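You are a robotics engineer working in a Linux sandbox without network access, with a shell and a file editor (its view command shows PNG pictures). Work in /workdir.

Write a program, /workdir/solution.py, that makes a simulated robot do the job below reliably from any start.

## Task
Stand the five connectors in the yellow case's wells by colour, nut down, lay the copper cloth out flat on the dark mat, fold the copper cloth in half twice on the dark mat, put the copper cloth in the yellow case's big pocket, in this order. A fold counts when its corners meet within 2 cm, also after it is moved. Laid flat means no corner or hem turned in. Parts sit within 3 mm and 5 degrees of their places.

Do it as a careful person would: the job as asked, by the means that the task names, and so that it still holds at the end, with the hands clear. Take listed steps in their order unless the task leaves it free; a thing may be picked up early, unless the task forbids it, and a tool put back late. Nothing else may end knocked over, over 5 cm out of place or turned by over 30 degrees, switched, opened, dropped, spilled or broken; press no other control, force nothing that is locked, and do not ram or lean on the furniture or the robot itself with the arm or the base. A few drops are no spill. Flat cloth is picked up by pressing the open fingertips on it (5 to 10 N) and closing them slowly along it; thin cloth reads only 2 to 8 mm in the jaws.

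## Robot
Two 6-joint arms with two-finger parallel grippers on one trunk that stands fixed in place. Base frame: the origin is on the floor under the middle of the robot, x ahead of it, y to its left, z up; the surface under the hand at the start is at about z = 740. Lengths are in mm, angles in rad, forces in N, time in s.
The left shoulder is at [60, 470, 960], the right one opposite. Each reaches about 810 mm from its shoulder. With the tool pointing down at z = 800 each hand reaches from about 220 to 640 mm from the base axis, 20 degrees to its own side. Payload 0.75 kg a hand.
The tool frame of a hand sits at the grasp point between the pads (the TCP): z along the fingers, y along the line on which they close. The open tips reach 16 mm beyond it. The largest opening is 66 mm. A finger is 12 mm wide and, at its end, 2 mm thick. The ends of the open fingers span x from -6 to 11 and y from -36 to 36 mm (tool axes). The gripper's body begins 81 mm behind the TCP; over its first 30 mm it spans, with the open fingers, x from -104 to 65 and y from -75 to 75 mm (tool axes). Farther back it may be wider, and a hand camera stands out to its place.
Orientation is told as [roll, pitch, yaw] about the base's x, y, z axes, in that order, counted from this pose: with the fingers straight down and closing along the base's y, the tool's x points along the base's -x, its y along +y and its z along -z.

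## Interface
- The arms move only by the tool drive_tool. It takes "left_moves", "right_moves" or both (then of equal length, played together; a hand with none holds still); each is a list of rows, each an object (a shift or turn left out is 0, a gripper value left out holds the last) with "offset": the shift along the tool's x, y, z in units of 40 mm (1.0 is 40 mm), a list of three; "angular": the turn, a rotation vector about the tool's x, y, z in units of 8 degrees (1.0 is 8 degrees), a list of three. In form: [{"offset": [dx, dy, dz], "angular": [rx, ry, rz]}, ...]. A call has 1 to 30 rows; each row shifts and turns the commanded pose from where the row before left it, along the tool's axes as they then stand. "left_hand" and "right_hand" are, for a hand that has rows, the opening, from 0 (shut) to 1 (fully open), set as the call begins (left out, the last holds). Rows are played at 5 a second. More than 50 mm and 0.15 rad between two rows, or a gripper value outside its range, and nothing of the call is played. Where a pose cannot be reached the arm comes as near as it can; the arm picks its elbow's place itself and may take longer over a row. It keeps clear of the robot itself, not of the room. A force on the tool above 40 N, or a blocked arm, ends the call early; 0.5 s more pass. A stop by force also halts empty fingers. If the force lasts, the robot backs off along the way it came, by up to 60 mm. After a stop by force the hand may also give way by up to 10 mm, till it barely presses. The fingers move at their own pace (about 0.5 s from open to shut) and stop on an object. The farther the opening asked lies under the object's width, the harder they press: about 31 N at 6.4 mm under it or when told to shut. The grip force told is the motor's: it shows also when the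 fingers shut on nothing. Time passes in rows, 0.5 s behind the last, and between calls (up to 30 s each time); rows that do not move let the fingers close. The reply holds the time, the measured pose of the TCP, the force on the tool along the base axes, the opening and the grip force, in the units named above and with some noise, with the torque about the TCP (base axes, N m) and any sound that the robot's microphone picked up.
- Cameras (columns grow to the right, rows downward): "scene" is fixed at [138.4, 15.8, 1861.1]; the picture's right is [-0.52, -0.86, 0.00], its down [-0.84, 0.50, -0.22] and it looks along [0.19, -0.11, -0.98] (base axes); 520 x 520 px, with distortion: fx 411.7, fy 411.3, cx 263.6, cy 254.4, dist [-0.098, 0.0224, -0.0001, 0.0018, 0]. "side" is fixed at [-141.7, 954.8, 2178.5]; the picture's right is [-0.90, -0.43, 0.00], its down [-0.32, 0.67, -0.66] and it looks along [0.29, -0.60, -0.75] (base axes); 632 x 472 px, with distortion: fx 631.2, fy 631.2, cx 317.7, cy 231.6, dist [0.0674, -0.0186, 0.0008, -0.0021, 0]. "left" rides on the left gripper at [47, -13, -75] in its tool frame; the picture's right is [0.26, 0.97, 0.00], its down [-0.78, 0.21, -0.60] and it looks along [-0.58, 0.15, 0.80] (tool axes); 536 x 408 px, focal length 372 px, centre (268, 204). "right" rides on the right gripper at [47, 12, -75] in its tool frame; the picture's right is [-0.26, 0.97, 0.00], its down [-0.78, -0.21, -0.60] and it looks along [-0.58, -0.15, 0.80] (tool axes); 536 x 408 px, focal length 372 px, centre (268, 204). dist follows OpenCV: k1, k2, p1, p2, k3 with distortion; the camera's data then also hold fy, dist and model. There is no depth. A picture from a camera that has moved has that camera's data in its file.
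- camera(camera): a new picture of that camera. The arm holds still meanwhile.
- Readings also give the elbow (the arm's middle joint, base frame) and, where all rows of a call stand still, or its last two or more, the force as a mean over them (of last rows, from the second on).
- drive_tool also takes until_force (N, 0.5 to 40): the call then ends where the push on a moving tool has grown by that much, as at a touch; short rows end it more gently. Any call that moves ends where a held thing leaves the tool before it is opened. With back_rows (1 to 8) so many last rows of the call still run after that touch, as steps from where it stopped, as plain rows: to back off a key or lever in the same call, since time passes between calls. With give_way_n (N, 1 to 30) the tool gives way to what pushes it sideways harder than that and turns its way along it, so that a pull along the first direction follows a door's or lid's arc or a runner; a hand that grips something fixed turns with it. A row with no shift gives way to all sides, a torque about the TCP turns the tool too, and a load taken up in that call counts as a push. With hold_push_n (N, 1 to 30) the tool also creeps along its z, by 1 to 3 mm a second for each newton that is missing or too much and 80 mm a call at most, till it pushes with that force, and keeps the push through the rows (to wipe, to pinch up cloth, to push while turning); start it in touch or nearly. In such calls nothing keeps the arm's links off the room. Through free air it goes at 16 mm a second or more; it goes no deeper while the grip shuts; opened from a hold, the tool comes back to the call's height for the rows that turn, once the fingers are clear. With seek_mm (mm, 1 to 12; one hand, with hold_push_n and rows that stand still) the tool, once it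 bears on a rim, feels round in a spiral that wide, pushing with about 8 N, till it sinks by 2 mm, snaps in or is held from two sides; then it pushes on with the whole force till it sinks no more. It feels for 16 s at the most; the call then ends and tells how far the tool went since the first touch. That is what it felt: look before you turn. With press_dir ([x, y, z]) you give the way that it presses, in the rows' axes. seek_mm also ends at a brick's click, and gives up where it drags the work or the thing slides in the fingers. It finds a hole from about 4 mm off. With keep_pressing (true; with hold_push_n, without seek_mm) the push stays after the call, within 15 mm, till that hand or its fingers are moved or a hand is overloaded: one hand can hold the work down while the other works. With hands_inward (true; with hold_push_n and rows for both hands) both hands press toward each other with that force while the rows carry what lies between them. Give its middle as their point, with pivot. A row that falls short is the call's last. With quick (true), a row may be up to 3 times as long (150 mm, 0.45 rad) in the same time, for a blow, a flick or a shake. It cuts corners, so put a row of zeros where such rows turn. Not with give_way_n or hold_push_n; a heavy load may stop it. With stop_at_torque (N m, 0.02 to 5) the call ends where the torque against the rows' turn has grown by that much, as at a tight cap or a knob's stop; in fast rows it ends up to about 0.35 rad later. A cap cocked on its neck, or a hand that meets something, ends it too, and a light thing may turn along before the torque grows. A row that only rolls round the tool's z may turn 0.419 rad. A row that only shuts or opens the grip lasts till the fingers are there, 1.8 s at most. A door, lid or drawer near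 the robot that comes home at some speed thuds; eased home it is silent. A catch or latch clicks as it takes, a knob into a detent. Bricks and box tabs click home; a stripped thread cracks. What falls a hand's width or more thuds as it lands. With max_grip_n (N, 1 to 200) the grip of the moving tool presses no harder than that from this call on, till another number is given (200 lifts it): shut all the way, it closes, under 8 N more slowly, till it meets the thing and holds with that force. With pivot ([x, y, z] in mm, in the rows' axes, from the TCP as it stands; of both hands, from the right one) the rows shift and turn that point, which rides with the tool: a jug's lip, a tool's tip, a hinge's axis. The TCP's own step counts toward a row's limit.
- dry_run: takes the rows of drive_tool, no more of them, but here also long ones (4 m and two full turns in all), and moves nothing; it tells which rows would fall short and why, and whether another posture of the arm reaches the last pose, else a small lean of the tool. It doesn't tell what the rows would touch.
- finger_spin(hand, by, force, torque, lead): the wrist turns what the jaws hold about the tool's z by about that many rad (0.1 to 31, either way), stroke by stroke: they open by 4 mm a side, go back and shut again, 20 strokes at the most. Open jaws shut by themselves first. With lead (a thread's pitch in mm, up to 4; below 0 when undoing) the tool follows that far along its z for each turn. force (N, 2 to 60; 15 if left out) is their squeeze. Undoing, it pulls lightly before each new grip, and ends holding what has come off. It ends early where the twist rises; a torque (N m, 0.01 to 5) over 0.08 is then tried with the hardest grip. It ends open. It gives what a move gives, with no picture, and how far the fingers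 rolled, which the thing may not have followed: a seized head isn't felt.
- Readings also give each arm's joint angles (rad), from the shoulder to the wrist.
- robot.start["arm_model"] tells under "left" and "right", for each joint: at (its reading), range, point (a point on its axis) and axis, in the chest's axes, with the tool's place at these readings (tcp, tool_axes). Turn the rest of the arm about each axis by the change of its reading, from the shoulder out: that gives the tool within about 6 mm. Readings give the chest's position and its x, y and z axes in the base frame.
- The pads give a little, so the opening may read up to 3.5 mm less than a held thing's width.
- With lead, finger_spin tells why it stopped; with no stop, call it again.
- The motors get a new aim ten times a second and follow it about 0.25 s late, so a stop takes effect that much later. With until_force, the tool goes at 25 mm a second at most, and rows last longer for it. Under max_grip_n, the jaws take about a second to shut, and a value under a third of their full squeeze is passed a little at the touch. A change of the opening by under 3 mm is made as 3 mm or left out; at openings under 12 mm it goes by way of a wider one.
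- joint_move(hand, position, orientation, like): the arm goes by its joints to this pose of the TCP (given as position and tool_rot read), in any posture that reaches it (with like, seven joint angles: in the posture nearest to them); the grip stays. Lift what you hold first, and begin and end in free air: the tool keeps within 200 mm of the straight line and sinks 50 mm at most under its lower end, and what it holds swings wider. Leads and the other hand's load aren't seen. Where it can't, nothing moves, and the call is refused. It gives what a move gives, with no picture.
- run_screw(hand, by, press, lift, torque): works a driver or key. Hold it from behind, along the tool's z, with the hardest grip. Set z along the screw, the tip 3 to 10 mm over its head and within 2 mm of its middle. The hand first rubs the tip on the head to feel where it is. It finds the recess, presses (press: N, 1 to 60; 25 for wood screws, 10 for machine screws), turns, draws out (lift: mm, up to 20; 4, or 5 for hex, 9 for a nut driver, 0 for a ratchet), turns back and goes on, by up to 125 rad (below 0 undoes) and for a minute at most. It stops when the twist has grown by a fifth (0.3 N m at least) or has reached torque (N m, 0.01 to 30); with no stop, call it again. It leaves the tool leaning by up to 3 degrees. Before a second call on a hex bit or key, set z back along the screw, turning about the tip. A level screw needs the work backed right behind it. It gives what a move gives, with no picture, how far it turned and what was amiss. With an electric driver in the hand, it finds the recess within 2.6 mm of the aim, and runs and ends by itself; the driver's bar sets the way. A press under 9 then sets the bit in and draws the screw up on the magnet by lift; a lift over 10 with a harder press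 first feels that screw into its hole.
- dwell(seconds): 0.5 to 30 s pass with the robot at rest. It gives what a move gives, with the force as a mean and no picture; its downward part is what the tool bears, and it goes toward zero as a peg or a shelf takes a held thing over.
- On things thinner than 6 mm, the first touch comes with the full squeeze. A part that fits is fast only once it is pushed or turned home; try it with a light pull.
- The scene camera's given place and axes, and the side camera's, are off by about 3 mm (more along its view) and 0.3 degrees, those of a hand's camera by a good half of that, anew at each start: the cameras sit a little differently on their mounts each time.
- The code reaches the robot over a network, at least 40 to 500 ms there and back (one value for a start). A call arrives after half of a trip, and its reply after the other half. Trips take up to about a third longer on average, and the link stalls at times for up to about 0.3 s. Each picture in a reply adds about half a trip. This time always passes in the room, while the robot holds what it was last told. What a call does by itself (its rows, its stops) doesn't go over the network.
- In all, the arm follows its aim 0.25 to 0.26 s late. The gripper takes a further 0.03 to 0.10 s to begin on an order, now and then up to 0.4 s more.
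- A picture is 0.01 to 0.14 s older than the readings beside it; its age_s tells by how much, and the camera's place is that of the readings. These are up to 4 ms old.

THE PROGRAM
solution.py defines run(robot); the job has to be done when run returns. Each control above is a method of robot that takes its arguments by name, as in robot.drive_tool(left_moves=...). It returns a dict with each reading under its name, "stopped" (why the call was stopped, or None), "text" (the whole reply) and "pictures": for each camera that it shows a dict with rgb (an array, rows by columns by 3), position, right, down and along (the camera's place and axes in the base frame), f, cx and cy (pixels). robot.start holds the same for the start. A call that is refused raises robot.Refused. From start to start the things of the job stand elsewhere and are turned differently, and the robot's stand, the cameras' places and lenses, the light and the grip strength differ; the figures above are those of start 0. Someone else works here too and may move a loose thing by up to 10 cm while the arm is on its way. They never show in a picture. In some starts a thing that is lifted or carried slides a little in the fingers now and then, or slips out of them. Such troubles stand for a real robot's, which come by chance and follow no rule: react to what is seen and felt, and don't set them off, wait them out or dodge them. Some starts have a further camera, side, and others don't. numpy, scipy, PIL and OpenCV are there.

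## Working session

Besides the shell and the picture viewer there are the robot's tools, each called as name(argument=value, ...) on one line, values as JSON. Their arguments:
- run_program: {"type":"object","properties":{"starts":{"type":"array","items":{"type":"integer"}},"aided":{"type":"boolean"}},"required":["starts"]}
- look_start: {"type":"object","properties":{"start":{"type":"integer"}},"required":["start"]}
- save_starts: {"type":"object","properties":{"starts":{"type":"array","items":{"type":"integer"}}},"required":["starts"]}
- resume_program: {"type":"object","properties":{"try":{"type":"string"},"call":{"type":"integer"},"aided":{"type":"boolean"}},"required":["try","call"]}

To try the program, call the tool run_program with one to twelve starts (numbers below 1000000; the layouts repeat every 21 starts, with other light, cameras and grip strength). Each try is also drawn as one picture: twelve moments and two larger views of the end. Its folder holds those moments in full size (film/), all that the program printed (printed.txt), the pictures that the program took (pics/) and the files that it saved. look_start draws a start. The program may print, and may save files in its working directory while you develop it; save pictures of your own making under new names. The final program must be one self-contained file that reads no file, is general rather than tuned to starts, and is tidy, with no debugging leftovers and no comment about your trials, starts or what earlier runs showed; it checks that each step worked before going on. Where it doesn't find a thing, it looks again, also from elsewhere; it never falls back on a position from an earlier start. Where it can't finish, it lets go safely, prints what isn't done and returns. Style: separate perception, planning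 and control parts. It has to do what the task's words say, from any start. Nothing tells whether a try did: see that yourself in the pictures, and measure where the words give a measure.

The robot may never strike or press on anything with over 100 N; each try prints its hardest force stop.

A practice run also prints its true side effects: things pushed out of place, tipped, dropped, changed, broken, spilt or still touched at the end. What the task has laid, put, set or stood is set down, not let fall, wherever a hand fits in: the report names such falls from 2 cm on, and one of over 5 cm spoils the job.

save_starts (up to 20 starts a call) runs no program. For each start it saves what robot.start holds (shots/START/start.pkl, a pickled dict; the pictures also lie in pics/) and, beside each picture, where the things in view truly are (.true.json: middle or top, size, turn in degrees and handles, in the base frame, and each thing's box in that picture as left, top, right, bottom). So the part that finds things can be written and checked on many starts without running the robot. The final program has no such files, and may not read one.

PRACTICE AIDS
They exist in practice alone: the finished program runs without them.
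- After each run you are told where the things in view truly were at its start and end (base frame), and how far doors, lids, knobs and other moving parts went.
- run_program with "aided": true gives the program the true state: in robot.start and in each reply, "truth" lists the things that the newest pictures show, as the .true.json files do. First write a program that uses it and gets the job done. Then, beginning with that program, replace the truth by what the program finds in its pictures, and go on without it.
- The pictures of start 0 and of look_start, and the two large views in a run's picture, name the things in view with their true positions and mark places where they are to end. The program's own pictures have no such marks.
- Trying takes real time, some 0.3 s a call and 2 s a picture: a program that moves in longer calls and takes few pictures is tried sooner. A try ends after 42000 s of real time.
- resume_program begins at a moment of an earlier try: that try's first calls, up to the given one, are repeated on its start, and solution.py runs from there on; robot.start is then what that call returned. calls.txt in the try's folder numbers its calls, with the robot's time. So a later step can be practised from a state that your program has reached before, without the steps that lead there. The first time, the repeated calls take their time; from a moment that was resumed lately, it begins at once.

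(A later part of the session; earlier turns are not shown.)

View /workdir/pics/a.png

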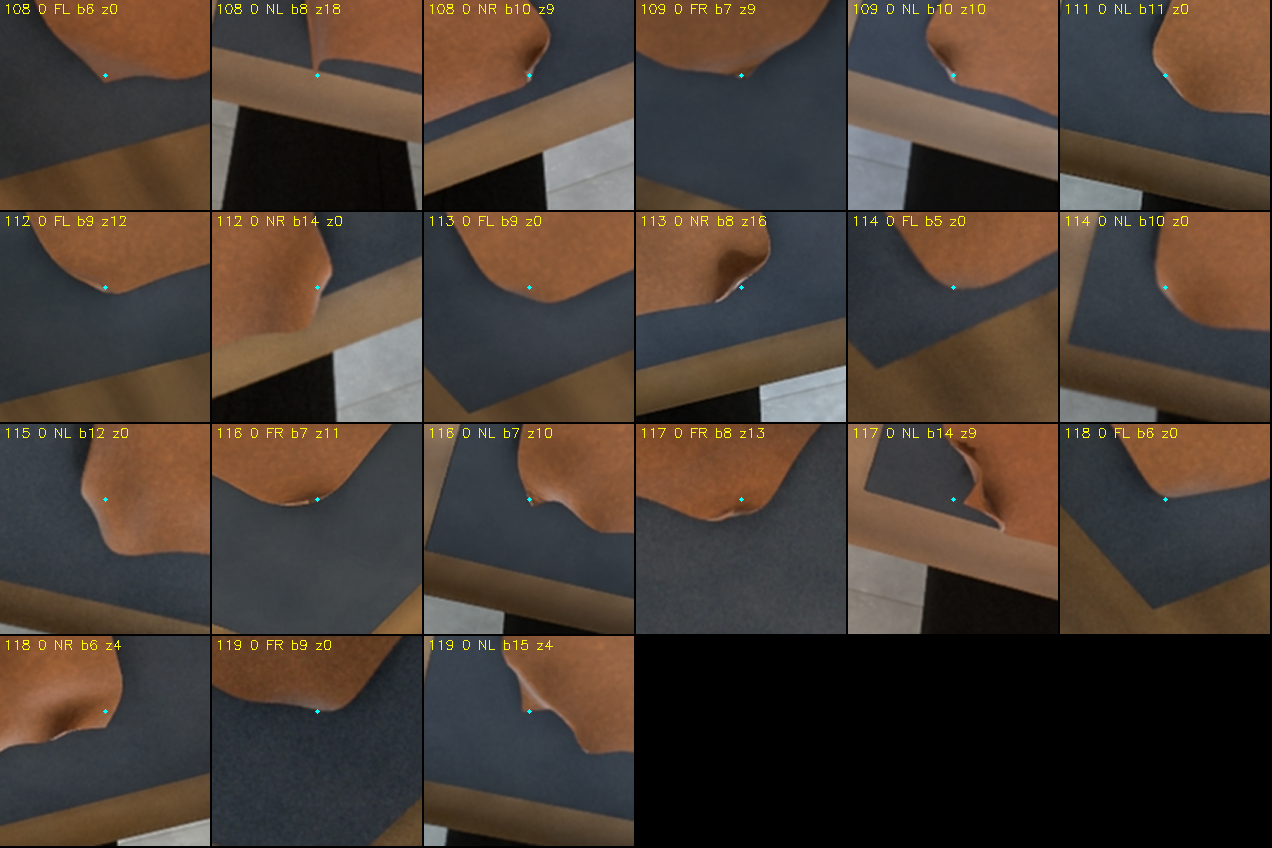

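```bash
cd /workdir/src; wc -l *.py; cat 50_control.py 60_survey.py
```

```text
   274 10_geometry.py
   395 20_vision.py
   186 30_connectors.py
   256 35_cloth.py
   185 40_planning.py
   142 50_control.py
   100 60_survey.py
   271 70_seating.py
   588 80_cloth.py
    82 90_packing.py
  2479 total


# ======================================================================================
# Control: the robot's calls, in true poses
# ======================================================================================

OUT_OF_REACH = "out of reach"


class Rig:
    """Moves the hands and takes pictures, with the arms' errors taken out."""

    MAX_ROWS = 30

    def __init__(self, robot):
        self.robot = robot
        self.readings = {key: value for key, value in robot.start.items() if key != "pictures"}
        chest = np.array(self.readings["chest position"])
        self.arms = {hand: Arm(self.readings["arm_model"][hand], chest) for hand in HANDS}
        self.aims = {hand: self.read_frame(hand) for hand in HANDS}
        self.fixed_cameras = [camera for camera in ("scene", "side") if camera in robot.start.get("pictures", {})]
        self.tones = {}
        self.scene_twist = np.zeros(6)

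    def call(self, control, **arguments):
        reply = getattr(self.robot, control)(**arguments)
        self.readings.update({key: value for key, value in reply.items() if key != "pictures"})
        return reply

    def joints(self, hand):
        return np.array(self.readings[hand + "_joint angles"])[Arm.JOINTS]

    def read_frame(self, hand):
        rotation = Rotation.from_euler("xyz", self.readings[hand + "_tool_rot"]).as_matrix()
        return frame(rotation @ FINGERS_DOWN, self.readings[hand + "_position"])

    def tool(self, hand):
        return self.arms[hand].correction(self.joints(hand)) @ self.read_frame(hand)

    def pose(self, hand):
        tool = self.tool(hand)
        return pose_of(tool, self.arms[hand].bearing(tool[:3, 3]) - self.joints(hand)[5] * self.arms[hand].roll_sign)

    def lag(self, hand):
        """The twist from where the hand was told to be to where it is."""
        return twist_of(np.linalg.inv(self.aims[hand]) @ self.read_frame(hand))

    def gap(self, hand):
        return self.readings[hand + "_finger_gap"]

    def look(self, camera):
        view = View(self.call("camera", camera=camera)["pictures"][camera], self.tones.get(camera))
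        if camera in HANDS:
            view.joints, view.tool, view.gap = self.joints(camera), self.tool(camera), self.gap(camera)
            view.frame = self.arms[camera].true_camera(view.joints, view.read_frame)
        elif camera == "scene":
            view.frame = view.read_frame @ twist(self.scene_twist)
        return view

    def rows(self, hand, poses, start, longest=1.0):
        """Rows that lead from the read frame start through the true poses."""
        arm, q, rows = self.arms[hand], self.joints(hand), []
        for p in poses:
            solved = arm.joints_for(p, 0.0)
            q = q if solved is None else solved
            goal = np.linalg.inv(arm.correction(q)) @ frame_of(p)
            step = np.linalg.inv(start) @ goal
            shift, rotvec = step[:3, 3], rotvec_of(step[:3, :3])
            shift = shift * min(1.0, longest * 49 / max(norm(shift), 1e-9))
            rotvec = rotvec * min(1.0, longest * 0.148 / max(norm(rotvec), 1e-9))
            rows.append(np.r_[rotvec, shift])
            start = start @ twist(rows[-1])
        return rows

    @staticmethod
    def moves(rows):
        return {hand + "_moves": [{"offset": (s[3:] / 40).tolist(), "angular": (s[:3] / (8 * DEG)).tolist()}
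                                  for s in steps] for hand, steps in rows.items()}

    def drive(self, rows, gaps=None, **options):
        """Plays rows (hand: list of twists in the tool's axes). Gives why it stopped, or None."""
        count = len(next(iter(rows.values())))
        for first in range(0, count, self.MAX_ROWS):
            part = {hand: steps[first:first + self.MAX_ROWS] for hand, steps in rows.items()}
            arguments = self.moves(part)
            if first == 0:
                arguments.update({hand + "_hand": float(gap / FULL_GAP) for hand, gap in (gaps or {}).items()})
            reply = self.call("drive_tool", **arguments, **options)
            stopped = reply["stopped"] or (OUT_OF_REACH if OUT_OF_REACH in reply["text"] else None)
            for hand, steps in part.items():
                for step in steps:
                    self.aims[hand] = self.aims[hand] @ twist(step)
                if stopped or norm(self.lag(hand)[3:]) > 45:
                    self.aims[hand] = self.read_frame(hand)
                elif "hold_push_n" in options:
                    self.aims[hand] = self.aims[hand] @ frame(np.eye(3), self.lag(hand)[5] * UP)
            if stopped:
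                return stopped
        return None

    def glide(self, paths, pace=35.0, gaps=None, rest=0, heed=0.2, **options):
        """Leads the hands through their poses (hand: list of poses), pace mm a row.

        heed: the share of the joints' present lag that the way makes up for.
        """
        paths = {hand: [self.pose(hand), *path] for hand, path in paths.items()}
        legs = {hand: list(zip(path, path[1:])) for hand, path in paths.items()}
        poses = {hand: [] for hand in paths}
        for leg in zip(*legs.values()):
            count = max(max(norm(b[:3] - a[:3]) / pace, norm(b[3:] - a[3:]) / min(0.125, pace / 150))
                        for a, b in leg)
            count = max(1, int(np.ceil(count - 0.2)))
            for hand, (a, b) in zip(paths, leg):
                poses[hand] += [a + (b - a) * (k + 1) / count for k in range(count)]
        for hand in paths:
            self.aims[hand] = self.aims[hand] @ twist(heed * self.lag(hand))
        rows = {hand: self.rows(hand, poses[hand], self.aims[hand]) + [np.zeros(6)] * rest
                for hand in paths}
        return self.drive(rows, gaps, **options)

    def settle(self, goals, **options):
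        """A short step to the goals (hand: pose) that makes up for the joints' present lag."""
        stopped = self.glide({hand: [goal] for hand, goal in goals.items()}, pace=5, heed=0.75, **options)
        if stopped and stopped != OUT_OF_REACH:
            raise Setback("the way is blocked")

    def descend(self, goals, heights, offset=raised, **options):
        """Comes down on the goals step by step. The joints keep turning one way, so their lag is steady."""
        for height in heights:
            self.settle({hand: offset(goal, height) for hand, goal in goals.items()}, **options)

    def slide(self, hand, start, finish, push):
        """Moves the pressing hand from one pose to the other, and makes up for what friction holds back."""
        for _ in range(3):
            frames = [frame_of(p) for p in np.linspace(start, finish, int(norm(finish[:2] - start[:2]) / 10) + 2)]
            self.drive({hand: steps_through(frames)}, hold_push_n=push)
            start = np.r_[self.pose(hand)[:2], finish[2:]]
            if norm(finish[:2] - start[:2]) < 3:
                break

    def still(self, hands, count, gaps=None, **options):
        return self.drive({hand: [np.zeros(6)] * count for hand in hands}, gaps, **options)


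# ======================================================================================
# The job
# ======================================================================================

PARK = {"left": pose((170, 690), 1020, 0.6), "right": pose((170, -690), 1020, -0.6)}
OUTLOOK = {"left": pose((260, 220), 1120, -0.4), "right": pose((260, -300), 1120, 0.2)}

# Places from which the hands look at the landmarks: offset, height, yaw, lean (degrees).
SURVEY_VIEWS = {
    "right": [("case", (-170, 0), 1030, 0, (0, 0)), ("case", (-120, 0), 880, 0, (0, 0)),
              ("case", (-100, 60), 900, -55, (0, 0)), ("case", (-60, -20), 960, 10, (-22, 0)),
              ("case", (-110, -70), 900, 65, (0, 0)), ("mat", (-130, -200), 1000, 45, (0, 0)),
              ("mat", (-110, -60), 900, 130, (10, 15)), ("mat", (-60, -70), 940, 55, (12, 16)),
              ("mat", (60, -120), 890, -40, (20, 15))],
    "left": [("mat", (-160, 140), 1030, -40, (0, 0)), ("mat", (-100, 200), 900, 0, (0, 0)),
             ("mat", (60, 170), 870, 5, (22, -12)), ("mat", (-60, 50), 950, -80, (10, -20)),
             ("mat", (-120, -30), 890, -90, (12, -30)), ("mat", (-110, 130), 890, -140, (0, 0)),
             ("mat", (-130, 150), 880, 100, (0, 0))],
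}


class Job:
    """What all steps share: the robot, where the mat and the case are, and how the hands hold the cloth."""

    def __init__(self, robot):
        self.rig = Rig(robot)
        self.mat = self.case = None
        self.touch = np.array([2.0, 2.0])
        self.held = {}

    def park(self, *hands):
        """Takes the hands up and out of the fixed cameras' way."""
        rig = self.rig
        paths = {}
        for hand in hands:
            now = rig.pose(hand)
            if norm(now[:3] - PARK[hand][:3]) > 40:
                clear = now if now[2] > 900 else rig.arms[hand].reaching(now[:2], 890, now[3], now[4:])
                paths[hand] = [clear, PARK[hand]]
        if paths and rig.glide(paths, pace=45):
            for hand in [*paths] * 2:
                rig.glide({hand: [PARK[hand]]}, pace=30)

    def overviews(self, free=HANDS):
        """Pictures of the bench from one place after another, with the free hands out of the way."""
        self.park(*free)
        for camera in self.rig.fixed_cameras:
            yield self.rig.look(camera)
        for hand in free:
            self.rig.glide({hand: [OUTLOOK[hand]]}, pace=45, rest=1)
            view = self.rig.look(hand)
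            self.park(hand)
            yield view

    def first_seen(self, find, what, free=HANDS):
        for view in self.overviews(free):
            found = find(view)
            if found is not None:
                return found
        raise Setback(f"the {what} is not to be seen")

    def find_landmarks(self):
        """Finds the mat and the case again, in case they have been moved."""
        scene = next(self.overviews())
        for name, place in (("mat", find_mat(scene)), ("case", find_case(scene))):
            if place is not None and norm(place[:2] - getattr(self, name)[:2]) > 4:
                setattr(self, name, place)

    def learn_tone(self, camera, view):
        """Takes a camera's colour cast from its first good view of the mat."""
        tone = None if camera in self.rig.tones else view.tone_on(self.mat)
        if tone:
            self.rig.tones[camera] = tone
            view.set_tone(tone)

    def survey(self):
        """Finds the mat and the case, and measures each arm's errors against them."""
        rig = self.rig
        self.mat = self.first_seen(find_mat, "mat")
        scene = rig.look("scene")
        self.learn_tone("scene", scene)
        self.case = self.first_seen(find_case, "case")
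        survey = Survey(rig.arms, self.mat, self.case)
        survey.add("scene", scene, 0.9 * DEG)
        for hand in HANDS:
            doubt = 9 * DEG
            for landmark, offset, z, yaw, lean in SURVEY_VIEWS[hand]:
                goal = pose(getattr(survey, landmark)[:2] + offset, z, yaw * DEG, np.array(lean) * DEG)
                if rig.arms[hand].joints_for(goal) is None:
                    continue
                rig.glide({hand: [goal]}, pace=45, rest=1)
                view = rig.look(hand)
                self.learn_tone(hand, view)
                if survey.add(hand, view, doubt):
                    survey.solve()
                    doubt = 2.7 * DEG
            self.park(hand)
        self.mat, self.case, rig.scene_twist = survey.mat, survey.case, survey.scene_twist
```

```bash
cd /workdir/src; sed -n 1,420p 80_cloth.py
```

```text
# ======================================================================================
# Control: the cloth
# ======================================================================================

SIDE = {"left": 1, "right": -1}
SLOW_GRIP, FIRM_GRIP = 7.8, 25.0
SLOW_JAW_STEP = 1.65
SAME_FACE, OTHER_FACE = 1, -1


class Pinch:
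    """A way to pinch up an edge: the inner finger stands on cloth of that bulk, the outer one sweeps the mat.

    depth is how far the middle between the open fingers lies inside the edge.
    """

    def __init__(self, gap, depth, push, bulk=0.0, most_tilt=0.0):
        self.gap, self.depth, self.push, self.bulk, self.most_tilt = gap, depth, push, bulk, most_tilt

    def tilt(self, gap):
        """The tilt that keeps the outer finger down at that opening."""
        return min(np.arcsin(min(1.0, self.bulk / max(gap, 1.0))), self.most_tilt) + 1.5 * DEG

    def sweep(self, gap, outer, count):
        """Rows that keep the inner fingertip still while the fingers close. outer: the sign of the way outward."""
        def about_inner(opening):
            return frame(np.eye(3), (0, -outer * opening / 2, TIP))

        frames = [np.eye(4)]
        for k in range(1, count + 1):
            opening = max(0.0, gap - 2 * SLOW_JAW_STEP * k)
            roll = twist(np.r_[outer * (self.tilt(opening) - self.tilt(gap)), 0, 0, 0, 0, 0])
            frames.append(about_inner(gap + 6) @ roll @ np.linalg.inv(about_inner(opening)))
        return steps_through(frames)


class Underhand(Pinch):
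    def sweep(self, gap, outer, count):
        return super().sweep(gap, -outer, count)


# Pinches that are tried one after another till one holds.
ONE_LAYER = [Pinch(38, 12, 5), Pinch(46, 16, 5), Pinch(56, 21, 6)]
FOUR_LAYERS = [Pinch(42, 4, 6, 6.5, 0.33), Pinch(60, 18, 7, 6.5, 0.33)]
# Ridge pinches: opening, push.
RIDGES = [(42, 7), (46, 8.5)]
CREASE_RIDGES = [(44, 8.5), (46, 10)]


def in_reach(poses):
    if any(p is None for p in poses.values()):
        raise Setback("the cloth is out of reach")
    return poses


class Hold:
    """How a hand holds a tip: its yaw and lean at the pinch, the way to its outer finger, where on
    the flat cloth the fingertips are, counted from the tip, and which face is to come up."""

    SLIP = 3.5

    def __init__(self, p, gap, tip):
        self.yaw, self.lean, self.face = p[3], p[4:], SAME_FACE
        self.outer = left_of(way(p[3])) * np.sign(left_of(way(p[3])) @ tip.outward)
        self.skew = wrap(heading(self.outer) - heading(tip.outward))
        offset = moved(frame_of(p), TIP * UP)[:2] - (gap / 2 - self.SLIP) * self.outer - tip.xy
        self.depth, self.aside = -offset @ tip.outward, offset @ left_of(tip.outward)

    def place(self, tip):
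        """Where the fingertips are when the held tip lies there."""
        return tip.xy - self.depth * tip.outward + self.face * self.aside * left_of(tip.outward)

    def turn(self, outward):
        """The turn of the hand after which the held tip lies that way."""
        return wrap(heading(self.face * turned(outward, self.face * self.skew)) - heading(self.outer))


class Handling:
    """Takes, carries and lays the cloth."""

    # The fingers let go low and tilted outward: a tip that was bent upright would stay raised.
    LAY_TILT, LAY_HEIGHT = 0.6, 17.0
    CREEP = 1.0

    def __init__(self, job):
        self.job, self.rig, self.arms, self.held = job, job.rig, job.rig.arms, job.held

    def shape(self):
        return self.job.first_seen(Shape.seen_in, "cloth", [hand for hand in HANDS if hand not in self.held])

    def floor(self, hand, xy=None):
        """The height at which this hand meets what lies under the cloth."""
        z = MAT_Z if xy is None else support_z(xy, self.job.mat, self.job.case)
        return z + self.job.touch[HANDS.index(hand)]

    def holds(self, hand):
        return 0.9 < self.rig.gap(hand) < 20

    def tips(self, hand):
        return moved(self.rig.tool(hand), TIP * UP)

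    def move(self, stations, **options):
        """Leads the hands through stations (hand: pose)."""
        stopped = self.rig.glide({hand: [station[hand] for station in stations] for hand in stations[0]}, **options)
        if stopped and stopped != OUT_OF_REACH:
            raise Setback(stopped)

    def carry(self, stations, **options):
        self.move(stations, **options)
        if not all(self.holds(hand) for hand in stations[0]):
            raise Setback("the cloth has left the fingers")

    def hover(self, poses):
        """Brings the open hands to these poses from above."""
        over = {hand: self.arms[hand].reaching(p[:2], 870, p[3], p[4:]) for hand, p in poses.items()}
        near = all(norm(self.rig.pose(hand)[:2] - p[:2]) < 75 for hand, p in poses.items())
        self.move([over] * (not near) + [poses], pace=25 if near else 45, gaps=dict.fromkeys(poses, FULL_GAP), rest=1)

    def look_along(self, sights, run):
        """Close-ups of places (hand: tip) along their outward ways, as far as the hands turn, from run mm short of them."""
        poses = {}
        for hand, sight in sights.items():
            bearing = self.arms[hand].bearing(sight.xy)
            yaw = bearing + np.clip(wrap(heading(sight.outward) - bearing), -2.1, 2.1)
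            over_case = (np.abs(unplaced(self.job.case, sight.xy)) < CASE_HALF).all()
            poses[hand] = self.arms[hand].reaching(sight.xy - run * way(yaw), 853 if over_case else 815, yaw)
        self.move([poses], pace=45, rest=1, gaps=dict.fromkeys(poses, FULL_GAP))
        return {hand: self.rig.look(hand) for hand in sights}

    def pinch_poses(self, spots, pinch):
        return in_reach({hand: pinch_pose(self.arms[hand], tip.flat(), self.floor(hand, tip.xy) + pinch.bulk / 2,
                                          pinch.depth, pinch.tilt(pinch.gap)) for hand, tip in spots.items()})

    def locate(self, spots, poses):
        """Looks at each tip from two places over its pinch."""
        views = {hand: [] for hand in spots}
        for inward in (50, 0):
            self.hover({hand: backed(poses[hand], 50) - np.r_[inward * tip.outward + 14 * way(poses[hand][3]), 0, 0, 0, 0]
                        for hand, tip in spots.items()})
            for hand in spots:
                views[hand].append(self.rig.look(hand))
        found = {hand: tip_in_space(*views[hand], tip, self.floor(hand, tip.xy), 32) for hand, tip in spots.items()}
        if None in found.values():
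            raise Setback("a corner is not where it was")
        return found

    def take(self, spots, pinches=ONE_LAYER, aimed=True):
        """Pinches a tip with each hand; if aimed, where the hand's camera shows it."""
        spots, waiting = dict(spots), list(spots)
        for pinch in pinches:
            if aimed:
                seeking = {hand: spots[hand] for hand in waiting}
                spots.update(self.locate(seeking, self.pinch_poses(seeking, pinch)))
            poses = self.pinch_poses({hand: spots[hand] for hand in waiting}, pinch)
            self.hover({hand: backed(p, 42) for hand, p in poses.items()})
            self.rig.descend(poses, [30, 20], backed)
            for hand in waiting if aimed else []:
                seen = tip_near(self.rig.look(hand), spots[hand], self.floor(hand, spots[hand].xy), 10) or spots[hand]
                poses[hand][:2] += seen.xy - spots[hand].xy
                spots[hand] = seen
            self.touch_down(poses, pinch.gap, pinch.push)
            self.held.update({hand: Hold(self.rig.pose(hand), pinch.gap, spots[hand].flat()) for hand in waiting})
            self.shut(waiting, pinch.push, pinch)
            waiting = self.empty_handed(waiting)
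            if not waiting:
                return spots
        raise Setback("the fingers get no hold on the cloth")

    def ridge_poses(self, spots, lean=0.0):
        return in_reach({hand: ridge_pose(self.arms[hand], spot, self.floor(hand, spot.xy), lean)
                         for hand, spot in spots.items()})

    def take_ridges(self, spots, lean=0.0, ridges=RIDGES):
        """Pinches a ridge of the upper layer with each hand, with as much cloth from either side."""
        waiting = list(spots)
        for gap, push in ridges:
            poses = self.ridge_poses({hand: spots[hand] for hand in waiting}, lean)
            self.rig.descend(poses, [30, 20], backed)
            self.touch_down(poses, gap, push)
            self.held.update({hand: Hold(self.rig.pose(hand), gap, spots[hand]) for hand in waiting})
            self.shut(waiting, push)
            waiting = self.empty_handed(waiting)
            if not waiting:
                return
        raise Setback("the fingers get no hold on the cloth")

    def empty_handed(self, hands):
        """Opens and lifts those of the hands that have shut on nothing. Gives them."""
        empty = [hand for hand in hands if not self.holds(hand)]
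        if empty:
            self.rig.still(empty, 1, gaps=dict.fromkeys(empty, 20))
            self.move([self.lift_off(empty, 40)])
        return empty

    def touch_down(self, poses, gap, push):
        """Presses the open fingertips down at these poses. Under the load they creep away from the shoulder."""
        rig = self.rig
        poses = {hand: p - np.r_[self.CREEP * way(self.arms[hand].bearing(p)), 0, 0, 0, 0] for hand, p in poses.items()}
        for height in (12, 10, 9):
            rig.descend(poses, [height], gaps=dict.fromkeys(poses, gap))
            if all(norm(rig.pose(hand)[:2] - p[:2]) < 2.5 for hand, p in poses.items()):
                break
        rig.descend(poses, [3, -2])
        for _ in range(3):
            rig.still(poses, 4, hold_push_n=push)
            heights = {hand: rig.pose(hand)[2] - p[2] for hand, p in poses.items()}
            if max(heights.values()) < 6:
                break
        for hand, height in heights.items():
            self.job.touch[HANDS.index(hand)] += 0.3 * np.clip(height, -3, 3)

    def shut(self, hands, push, pinch=None):
        """Closes slowly; with the hands at rest, or moving as a pinch at an edge calls for."""
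        count = int(max(self.rig.gap(hand) for hand in hands) / 2 / SLOW_JAW_STEP) + 4
        rows = dict.fromkeys(hands, [np.zeros(6)] * count)
        for hand in hands if pinch else []:
            outer = np.sign(self.rig.tool(hand)[:2, 1] @ self.held[hand].outer)
            rows[hand] = pinch.sweep(self.rig.gap(hand), outer, count)
        shut = dict.fromkeys(hands, 0)
        self.rig.drive(rows, gaps=shut, hold_push_n=push, max_grip_n=SLOW_GRIP)
        self.rig.still(hands, 2, gaps=shut, hold_push_n=push, max_grip_n=FIRM_GRIP)

    def station(self, places, height, turns, leans=None):
        """Poses with the fingertips that high over the mat, each hand turned from its yaw at the pinch."""
        poses = {}
        for hand, xy in places.items():
            arm = self.arms[hand]
            yaw = np.clip(self.held[hand].yaw + turns[hand], arm.bearing(xy) - 2.3, arm.bearing(xy) + 2.3)
            poses[hand] = arm.reaching(xy, self.floor(hand) + height, yaw, leans[hand] if leans else (0.0, 0.0))
        return poses

    def over(self, targets, height, tilt=0.0, shift=(0.0, 0.0)):
        """Poses that have the held tips over their targets."""
        return self.station({hand: self.held[hand].place(tip) + shift for hand, tip in targets.items()}, height,
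                            {hand: self.held[hand].turn(tip.outward) for hand, tip in targets.items()},
                            {hand: -tilt * tip.outward for hand, tip in targets.items()})

    def lift_off(self, hands, height=30):
        return {hand: raised(self.rig.pose(hand), height) for hand in hands}

    def release(self, poses, gap=22):
        """Comes down to the poses, opens and draws the fingers back, so that nothing is taken along."""
        self.rig.descend(poses, [12, 5, 0])
        self.rig.still(poses, 1, gaps=dict.fromkeys(poses, gap))
        away = {hand: withdrawn(p, 40) for hand, p in poses.items()}
        self.move([away, {hand: raised(p, 30) for hand, p in away.items()}], pace=12)
        for hand in poses:
            del self.held[hand]

    def let_go(self):
        """Lowers whatever the hands still hold to the mat, and opens them."""
        holding = [hand for hand in self.held if self.holds(hand)]
        places = {hand: self.tips(hand)[:2] for hand in holding}
        if any(self.tips(hand)[2] > MAT_Z + 40 for hand in holding):
            middle = np.mean(list(places.values()), 0)
            shift = np.clip((420, self.job.mat[1] / 2) - middle, -400, 400)
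            turns = dict.fromkeys(holding, 0.0)
            places = {hand: xy + shift for hand, xy in places.items()}
            height = max(self.tips(hand)[2] for hand in holding) - MAT_Z
            self.rig.glide({hand: [self.station({hand: xy}, z, turns)[hand] for z in (max(height, 130), 30)]
                            for hand, xy in places.items()}, pace=20)
        self.rig.still(HANDS, 2, gaps=dict.fromkeys(HANDS, 40))
        self.held.clear()


class Spreading(Handling):
    """Lays the cloth out flat."""

    EDGE_HEIGHT = 40.0
    # A roll is this long only if it hangs from a corner.
    FULL_ROLL = 365.0

    def fetch(self, shape):
        """Takes the cloth by its middle, wherever it is, and lays it in a heap on the left of the mat."""
        spot = shape.core()
        hand = min(HANDS, key=lambda hand: norm(spot - self.arms[hand].shoulder[:2]))
        spots = {hand: Tip(spot, spot - self.arms[hand].shoulder[:2])}
        self.hover({hand: backed(self.ridge_poses(spots)[hand], 60)})
        self.take_ridges(spots)
        heap = np.array([380.0, 30.0 + 90 * (hand == "left")])
        self.carry([self.lift_off([hand]), self.station({hand: spot}, 340, {hand: 0.0}),
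                    self.station({hand: heap + (0, 60)}, 340, {hand: 0.0})], pace=25)
        self.release(self.station({hand: heap}, 45, {hand: 0.0}), 40)

    def open_out(self, shape):
        """From a heap by way of a roll and a triangle, which show the corners one after the other."""
        tip = best_tip(self.arms["left"], shape)
        x = max(340, self.job.mat[0] - 108)
        for tries_left in (2, 1, 0):
            if not self.held:
                self.take({"left": tip})
            self.draw_out(shape.middle, x)
            shape = self.shape()
            tip = shape.farthest((0.0, -1.0))
            if hangs_over(shape, self.job.mat):
                x += 45
                continue
            if norm(tip.xy - self.tips("left")[:2]) > self.FULL_ROLL or not tries_left:
                break
            self.release({"left": raised(self.rig.pose("left"), MAT_Z + self.LAY_HEIGHT - self.tips("left")[2])})
        self.take({"right": tip})
        corner = self.lay_triangle()
        neighbours = [tip for tip in self.shape().tips()
                      if -55 < norm(tip.xy - corner.xy) - CLOTH_SIDE < 35 and tip.xy[0] < corner.xy[0] - 120]
        if not neighbours:
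            raise Setback("no second corner shows")
        self.take({"left": neighbours[0]})
        self.lay_by_edge()

    def draw_out(self, start, x):
        """Hangs the cloth from the left hand and draws it out to the left: a corner ends up as its tail."""
        hold, leftward = self.held["left"], way(np.pi / 2)
        yaw_as_it_lay, hold.face = hold.yaw + hold.turn(leftward), OTHER_FACE
        if abs(yaw_as_it_lay) < abs(hold.yaw + hold.turn(leftward)):
            hold.face = SAME_FACE

        def station(xy, height, share=1.0):
            return self.station({"left": xy}, height, {"left": share * hold.turn(leftward)})

        self.carry([self.lift_off(["left"]), station(start, 250, 0.4), station((x + 20, 180), 475, 0.8),
                    station((x, -75), 470)], pace=30, rest=4)
        self.carry([station((x, y), height) for y, height in ((-55, 390), (95, 250), (300, 60), (385, 30))], pace=24)

    def lay_triangle(self):
        """Lifts the roll by both ends and lays it so that its loose corners point to the robot.

        The right hand keeps its corner. Gives where that lies.
        """
        half = norm(self.tips("left") - self.tips("right")) / 2 - 2
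        middle = np.array([545, self.job.mat[1] / 2 + 50])
        ends = {hand: Tip(middle, (0, SIDE[hand])).inside(-half - self.held[hand].depth) for hand in HANDS}

        def over(shift, height, tilt=0.0):
            return self.over(ends, height, tilt, shift)

        self.carry([self.lift_off(HANDS), over((-205, 80), 170), over((-250, 0), 290)], pace=24, rest=4)
        self.carry([over((-235, 0), 215), over((-45, 0), 50, 0.3), over((0, 0), 26, 0.5)], pace=20)
        self.release(self.over({"left": ends["left"]}, self.LAY_HEIGHT, self.LAY_TILT))
        return ends["right"]

    def lay_again(self, shape):
        corners = shape.corners()
        spots = self.take(best_edge(self.arms, zip(corners, corners[1:] + corners[:1]), shape))
        for hold in self.held.values():
            hold.face = OTHER_FACE if turns_over(spots, shape) else SAME_FACE
        self.lay_by_edge()

    def lay_by_edge(self):
        """Hangs the cloth from two neighbouring corners and lays it toward the robot, its far hem dragging."""
        middle = cloth_place(self.job.mat)
        targets = {hand: Tip(middle + (-CLOTH_SIDE / 2, SIDE[hand] * CLOTH_SIDE / 2), (-1, SIDE[hand])) for hand in HANDS}

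        def over(run, height, tilt=0.0):
            return self.over(targets, height, tilt, (run, 0))

        start, first = self.lift_off(HANDS), over(200, 300)
        half_way = {hand: (start[hand] + first[hand]) / 2 for hand in HANDS}
        self.carry([start, half_way, first, over(300, 345)], pace=25, rest=2)
        self.carry([over(run, height) for run, height in ((240, 270), (150, 215), (40, 215), (10, 345))], pace=28)
        farthest = min(370, self.job.mat[0] + MAT_HALF - targets["left"].xy[0] - 18)
        self.carry([over(farthest, 340)], pace=25, rest=4)
        height = self.EDGE_HEIGHT
        steps = (farthest - 35, 285), (235, 262), (130, 190), (45, 55 + height, 0.2), (14, 17 + height, 0.45)
        self.carry([over(*step) for step in steps], pace=20)
        self.release(over(0, height, self.LAY_TILT))

    def find_dents(self, shape):
        """Finds where the open cloth is turned in. Seen from over the cloth, a corner that is only raised looks whole."""
        corners = frame_tips(shape.frame())
        self.dents = [dent for dent in shape.dents(MOST_DENT) if all(norm(dent.xy - tip.xy) > 45 for tip in corners)]
        near_right, far_right, far_left, near_left = corners
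        for tips in ({"left": far_left, "right": far_right}, {"left": near_left, "right": near_right}):
            for hand, view in self.look_along(tips, 75).items():
                depth = bluntness(view, tips[hand], MAT_Z + 2)
                if depth > MOST_BLUNT:
                    self.dents.append(Tip(tips[hand].inside(depth + 4).xy, tips[hand].outward, flaw=depth + 4))
        return self.dents

    def smooth(self, shape):
        """One hand holds the cloth down, while the other one flattens what is turned in or up on its side."""
        for hand, other in (HANDS, HANDS[::-1]):
            dents = [dent for dent in self.dents if SIDE[hand] * (dent.xy[1] - shape.middle[1]) > 0]
            if dents:
                self.pin_down(other, shape.middle + (0, 100 * SIDE[other]))
            for dent in dents:
                self.brush(hand, dent)

    def pin_down(self, hand, xy):
        """Presses the cloth to the mat there with one hand, while the other one makes room."""
        other = HANDS[1 - HANDS.index(hand)]
        pin = self.arms[hand].reaching(xy, self.floor(hand), self.arms[hand].bearing(xy))
        aside = (xy[0] - 60, xy[1] + 260 * SIDE[other])
        waiting = self.arms[other].reaching(aside, self.floor(other) + 70, self.arms[other].bearing(aside))
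        lifted = {hand: self.lift_off([hand], 45 * (self.tips(hand)[2] < 850))[hand] for hand in HANDS}
        self.move([lifted, {hand: raised(pin, 50), other: waiting}], pace=40, gaps=dict.fromkeys(HANDS, 8))
        self.rig.descend({hand: pin}, [25, 10, 0])
        self.rig.still([hand], 4, hold_push_n=8, keep_pressing=True)

    def brush(self, hand, dent):
        """Passes outward just above the cloth, which turns a flap back, and presses the flap down."""
        arm = self.arms[hand]
        yaw = arm.bearing(dent.xy) + wrap(heading(dent.outward) - arm.bearing(dent.xy), np.pi / 2)

        def over(run, height):
            return {hand: arm.reaching(dent.xy + run * dent.outward, self.floor(hand) + height, yaw)}

        runs = np.linspace(-dent.flaw - 24, dent.flaw - 5, 4)
        self.move([over(runs[0] - 14, 45)], pace=35)
        self.rig.descend(over(runs[0] - 7, 0), [25, 12])
        for run in runs:
            self.rig.settle(over(run, 4))
        self.rig.settle(over(runs[-1], -1))
        self.rig.still([hand], 4, hold_push_n=3)
        self.move([self.lift_off([hand], 45)], pace=25)


class Folding(Handling):
    """Folds the flat cloth twice and puts it into the pocket.
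```

```bash
cd /workdir/src; sed -n 420,600p 80_cloth.py; cat 90_packing.py
```

```text
    """Folds the flat cloth twice and puts it into the pocket.

    For a fold the hands lift the cloth by the line of the crease, so that its halves hang
    side by side, and lay them down together.
    """

    # The way down: how far the hands are short of their landing, their height, the share of their tilt.
    DRAPE = [(202, 164, 0.0), (182, 140, 0.0), (130, 112, 0.0), (65, 70, 0.3), (15, 30, 0.8), (0, 12, 1.0)]
    # On a bared hem the fingers stand with their outer edges; later they lean on to make room for the far hand.
    ON_EDGE = 0.42
    LEANING_BACK = np.array([0.74, 0.0])
    PEEL = 18.0
    FOLD_TILT, FOLD_RUN = 0.62, 10.0

    def find_hems(self, hems, lean=0.0, pinch=None):
        """The hems as the hands' cameras show them from over their pinches."""
        poses = self.pinch_poses(hems, pinch) if pinch else self.ridge_poses(hems, lean)
        self.hover({hand: backed(p, 42) for hand, p in poses.items()})
        found = {hand: hem_near(self.rig.look(hand), hem, self.floor(hand)) for hand, hem in hems.items()}
        if None in found.values():
            raise Setback("a hem is not where it was")
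        return found

    def peel(self, hem):
        """Slides the upper layer back from the open hem, for a pinch takes one layer only."""
        start, finish = (self.ridge_poses({"left": hem.inside(depth)}, self.ON_EDGE) for depth in (9, 9 + self.PEEL))
        self.rig.descend(start, [30, 20], backed)
        self.touch_down(start, 42, 5)
        self.rig.slide("left", start["left"], finish["left"], 5)
        self.move([self.lift_off(["left"], 30)], pace=30)

    def take_lower_layer(self, hem):
        """The left hand takes the lower layer at the open hem, on which the upper one then rides, and leans back."""
        def station(xy, height):
            return self.station({"left": xy}, height, {"left": 0.0}, {"left": self.held["left"].lean})

        self.peel(self.find_hems({"left": hem}, self.ON_EDGE)["left"])
        for _ in range(3):
            hem = self.find_hems({"left": hem}, self.ON_EDGE)["left"]
            self.take_ridges({"left": hem.inside(5.5)}, self.ON_EDGE)
            xy = self.tips("left")[:2]
            self.held["left"].lean = self.LEANING_BACK
            self.carry([station(xy, 24)], pace=12)
            self.rig.settle(station(xy, 27))
            if not lies_at(self.rig.look("left"), hem, self.floor("left")):
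                return
            self.release(station(xy - 12 * hem.outward, 8), 42)
        raise Setback("the fingers get no hold on the lower layer")

    def drape(self, ends, trailing, tilts, aside=0.0):
        """Lifts the cloth and lays it so that it trails behind the hands, which come in from aside."""
        turns = dict.fromkeys(ends, 0.0)

        def station(places, height, share):
            leans = {hand: self.held[hand].lean + share * np.array(tilts[hand]) for hand in ends}
            return self.station(places, height, turns, leans)

        def over(run, height, share):
            shift = run * trailing + aside * np.clip((run - 130) / 70, 0, 1) * left_of(trailing)
            return station({hand: xy + shift for hand, xy in ends.items()}, height, share)

        hanging, *sinking, landed = (over(*step) for step in self.DRAPE)
        lifted = station({hand: self.tips(hand)[:2] for hand in ends}, 178, 0.0)
        self.carry([self.lift_off(ends, 25), lifted, hanging], pace=16, rest=3)
        self.carry(sinking, pace=16)
        self.release(landed)

    def halve(self, shape):
        """The first fold: its crease comes to lie across the mat, away from the robot."""
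        right, _, left, _ = side_middles(shape.frame())
        hems = self.find_hems({"left": left, "right": right})
        self.take_ridges({hand: hem.inside(10) for hand, hem in hems.items()})
        half = norm(self.tips("left") - self.tips("right")) / 2 + 1
        middle = strip_place(self.job.mat)
        self.drape({hand: middle + (0, SIDE[hand] * half) for hand in HANDS}, way(np.pi), dict.fromkeys(HANDS, (-0.3, 0)))

    def quarter(self, shape):
        """The second fold: its crease comes to lie toward the case."""
        _, far, _, near = side_middles(shape.frame())
        self.take_lower_layer(near)
        far = self.find_hems({"right": far})["right"]
        self.take_ridges({"right": far.inside(13)}, ridges=CREASE_RIDGES)
        span = norm(self.tips("left") - self.tips("right")) + 1
        end = packet_place(self.job.case)
        self.drape({"left": end, "right": end + (span, 0)}, way(np.pi / 2), {"left": (-0.3, 0.3), "right": (0, 0.28)}, end[0] - 320)

    def take_fold(self, fold, run, tilt):
        """Slides the outer finger under the fold and brings the inner one down on it, which pleats no layer."""
        pinch = Underhand(36, 0, 3)

        def under(depth):
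            z = self.floor("right", fold.xy) + pinch.gap / 2 * np.sin(tilt)
            return in_reach({"right": pinch_pose(self.arms["right"], fold, z, depth + pinch.gap / 2 * np.cos(tilt), tilt)})

        start, finish = under(-11), under(run)
        self.rig.descend(start, [32, 20], gaps={"right": pinch.gap})
        self.touch_down(start, pinch.gap, pinch.push)
        self.rig.slide("right", start["right"], finish["right"], pinch.push)
        self.held["right"] = Hold(self.rig.pose("right"), pinch.gap, fold)
        self.shut(["right"], pinch.push, pinch)
        return not self.empty_handed(["right"])

    def take_packet(self, shape, forward):
        """Takes the packet by the middle of its last fold, where no layer can be missed.

        Gives a function for the poses in which that fold faces forward.
        """
        def station(xy, height, tilt=0.45):
            return self.station({"right": xy}, height, {"right": self.held["right"].turn(forward)},
                                {"right": -tilt * forward})

        fold = side_middles(shape.frame())[0]
        room = (pocket_entry(self.job.case).xy - fold.xy) @ fold.outward
        for run in (self.FOLD_RUN, self.FOLD_RUN + 10):
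            fold = self.find_hems({"right": fold}, pinch=FOUR_LAYERS[0])["right"]
            if self.take_fold(fold, run, self.FOLD_TILT if room > 160 else 0.62):
                return station
        self.take(self.find_hems({"right": fold}, pinch=FOUR_LAYERS[0]), FOUR_LAYERS, aimed=False)
        return station

    def look_at_stack(self, shape):
        """Gives how far apart the packet's free corners lie."""
        corner = frame_tips(shape.frame())[3]
        z = support_z(shape.middle, self.job.mat, self.job.case)
        hand = "left" if z == MAT_Z else "right"
        view = self.look_along({hand: Tip(corner.xy, -corner.outward)}, 45)[hand]
        self.stack = Stack(view, corner, z)
        return self.stack.spread

    def draw_top(self, shape):
        """Draws the packet's upper half out over the corners of the lower one."""
        arm, stack = self.arms["left"], self.stack
        xy = stack.top - 32 * frame_tips(shape.frame())[3].outward
        start = arm.reaching(xy, self.floor("left") + 6, arm.bearing(xy))
        self.hover({"left": raised(start, 45)})
        self.rig.descend({"left": start}, [30, 20], gaps={"left": 8})
        self.touch_down({"left": start}, 8, 3)
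        start[:2] = self.rig.pose("left")[:2]
        shift = unit(stack.offset) * np.clip(norm(stack.offset), 7, 30)
        self.rig.slide("left", start, start + np.r_[shift, 0, 0, 0, 0], 3)
        self.move([self.lift_off(["left"], 12), self.lift_off(["left"], 45)], pace=15)

    def square_up(self, shape):
        """Tows the packet over the mat with its fold raised, so that its layers pull straight."""
        self.job.park("left")
        entry = pocket_entry(self.job.case)
        station = self.take_packet(shape, entry.outward)
        start = self.tips("right")[:2]
        end = start + np.clip((entry.inside(88).xy - start) * (0.3, 1), -150, 40)
        path = [station(start + share * (end - start), height) for share, height in ((0.3, 68), (0.65, 72))]
        self.carry([self.lift_off(["right"], 25), *path, station(end - 14 * entry.outward, 32)], pace=12)
        self.release(station(end, 14), 30)

    def stow(self, shape):
        """Tows the packet into the pocket."""
        self.job.find_landmarks()
        entry = pocket_entry(self.job.case)
        inward = entry.outward
        station = self.take_packet(shape, inward)
        start = self.tips("right")[:2]

        def beyond_wall(run, height, tilt=0.45):
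            return station(entry.xy + run * inward + 10 * np.clip(1 - run / 150, 0, 1) * left_of(inward), height, tilt)

        way_left = (entry.xy - start) @ inward
        run_up = [station(start + 0.4 * (entry.xy - start), 45)] * int(way_left > 60)
        over_wall = [beyond_wall(run, height) for run, height in ((-20, 72), (40, 70), (100, 55)) if run > 15 - way_left]
        self.carry([self.lift_off(["right"], 25), *run_up, *over_wall, beyond_wall(172, 28, 0.3)], pace=12)
        self.release(beyond_wall(182, 16, 0.3), 30)


class Packing:
    """Looks at the cloth and takes the step that its state calls for, till it lies folded in the pocket."""

    MOST_STEPS = 45
    FOLD_SLACK = 13.0
    # How far apart the corners may look: to need no more care, and to pass.
    NEAT, MOST_SPREAD = 11.0, 16.5

    def __init__(self, job):
        self.job, self.spreading, self.folding = job, Spreading(job), Folding(job)
        self.history = []

    def last(self, *steps):
        return bool(self.history) and self.history[-1] in steps

    def twice(self, step):
        return self.history[-2:] == [step] * 2

    def next_step(self, shape):
        """What to do with cloth of that shape; None if it is packed."""
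        spreading, folding, half = self.spreading, self.folding, CLOTH_SIDE / 2
        if self.last(folding.stow) and beyond_pocket(shape, self.job.case) < 6:
            return None if folding.look_at_stack(shape) < self.MOST_SPREAD else spreading.fetch
        if self.last(folding.stow) and measures(shape, half, half, self.FOLD_SLACK + 15):
            return folding.stow
        if self.last(folding.quarter) and measures(shape, half, half, 40):
            return folding.square_up
        if self.last(folding.square_up, folding.draw_top) and measures(shape, half, half, 40):
            spread, square = folding.look_at_stack(shape), measures(shape, half, half, self.FOLD_SLACK)
            if spread > self.NEAT and not self.twice(folding.draw_top):
                return folding.draw_top
            if spread < self.MOST_SPREAD and square:
                return folding.stow
        if self.last(folding.halve, folding.quarter) and measures(shape, half, CLOTH_SIDE, self.FOLD_SLACK):
            return folding.quarter
        if is_square(shape) and lies_ready(shape, self.job.mat):
            if not spreading.find_dents(shape):
                return folding.halve
            if not self.last(spreading.smooth):
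                return spreading.smooth
        if shape.share > 0.68:
            return spreading.lay_again
        folded = self.last(folding.halve, folding.quarter, folding.square_up, folding.draw_top, folding.stow)
        stuck = folded or self.twice(spreading.open_out) or not best_tip(self.job.rig.arms["left"], shape)
        return spreading.fetch if stuck else spreading.open_out

    def run(self):
        """Gives whether the folded cloth lies in the pocket."""
        for _ in range(self.MOST_STEPS):
            shape = self.spreading.shape()
            try:
                step = self.next_step(shape)
                if step is None:
                    return True
                self.history.append(step)
                step(shape)
            except Setback:
                self.spreading.let_go()
        return False


def do_job(job):
    """Gives what is not done."""
    job.survey()
    undone = [f"the {name} connector is not in its well" for name in Seating(job).run()]
    job.find_landmarks()
    if not Packing(job).run():
        undone.append("the cloth does not lie folded twice in the pocket")
    return undone


def run(robot):
    job = Job(robot)
    try:
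        undone = do_job(job)
    except (Setback, robot.Refused) as trouble:
        undone = [f"the job was broken off: {trouble}"]
        job.rig.still(HANDS, 2, gaps=dict.fromkeys(HANDS, FULL_GAP))
    job.park(*HANDS)
    print("Not done: " + "; ".join(undone) if undone else "Done.")
```

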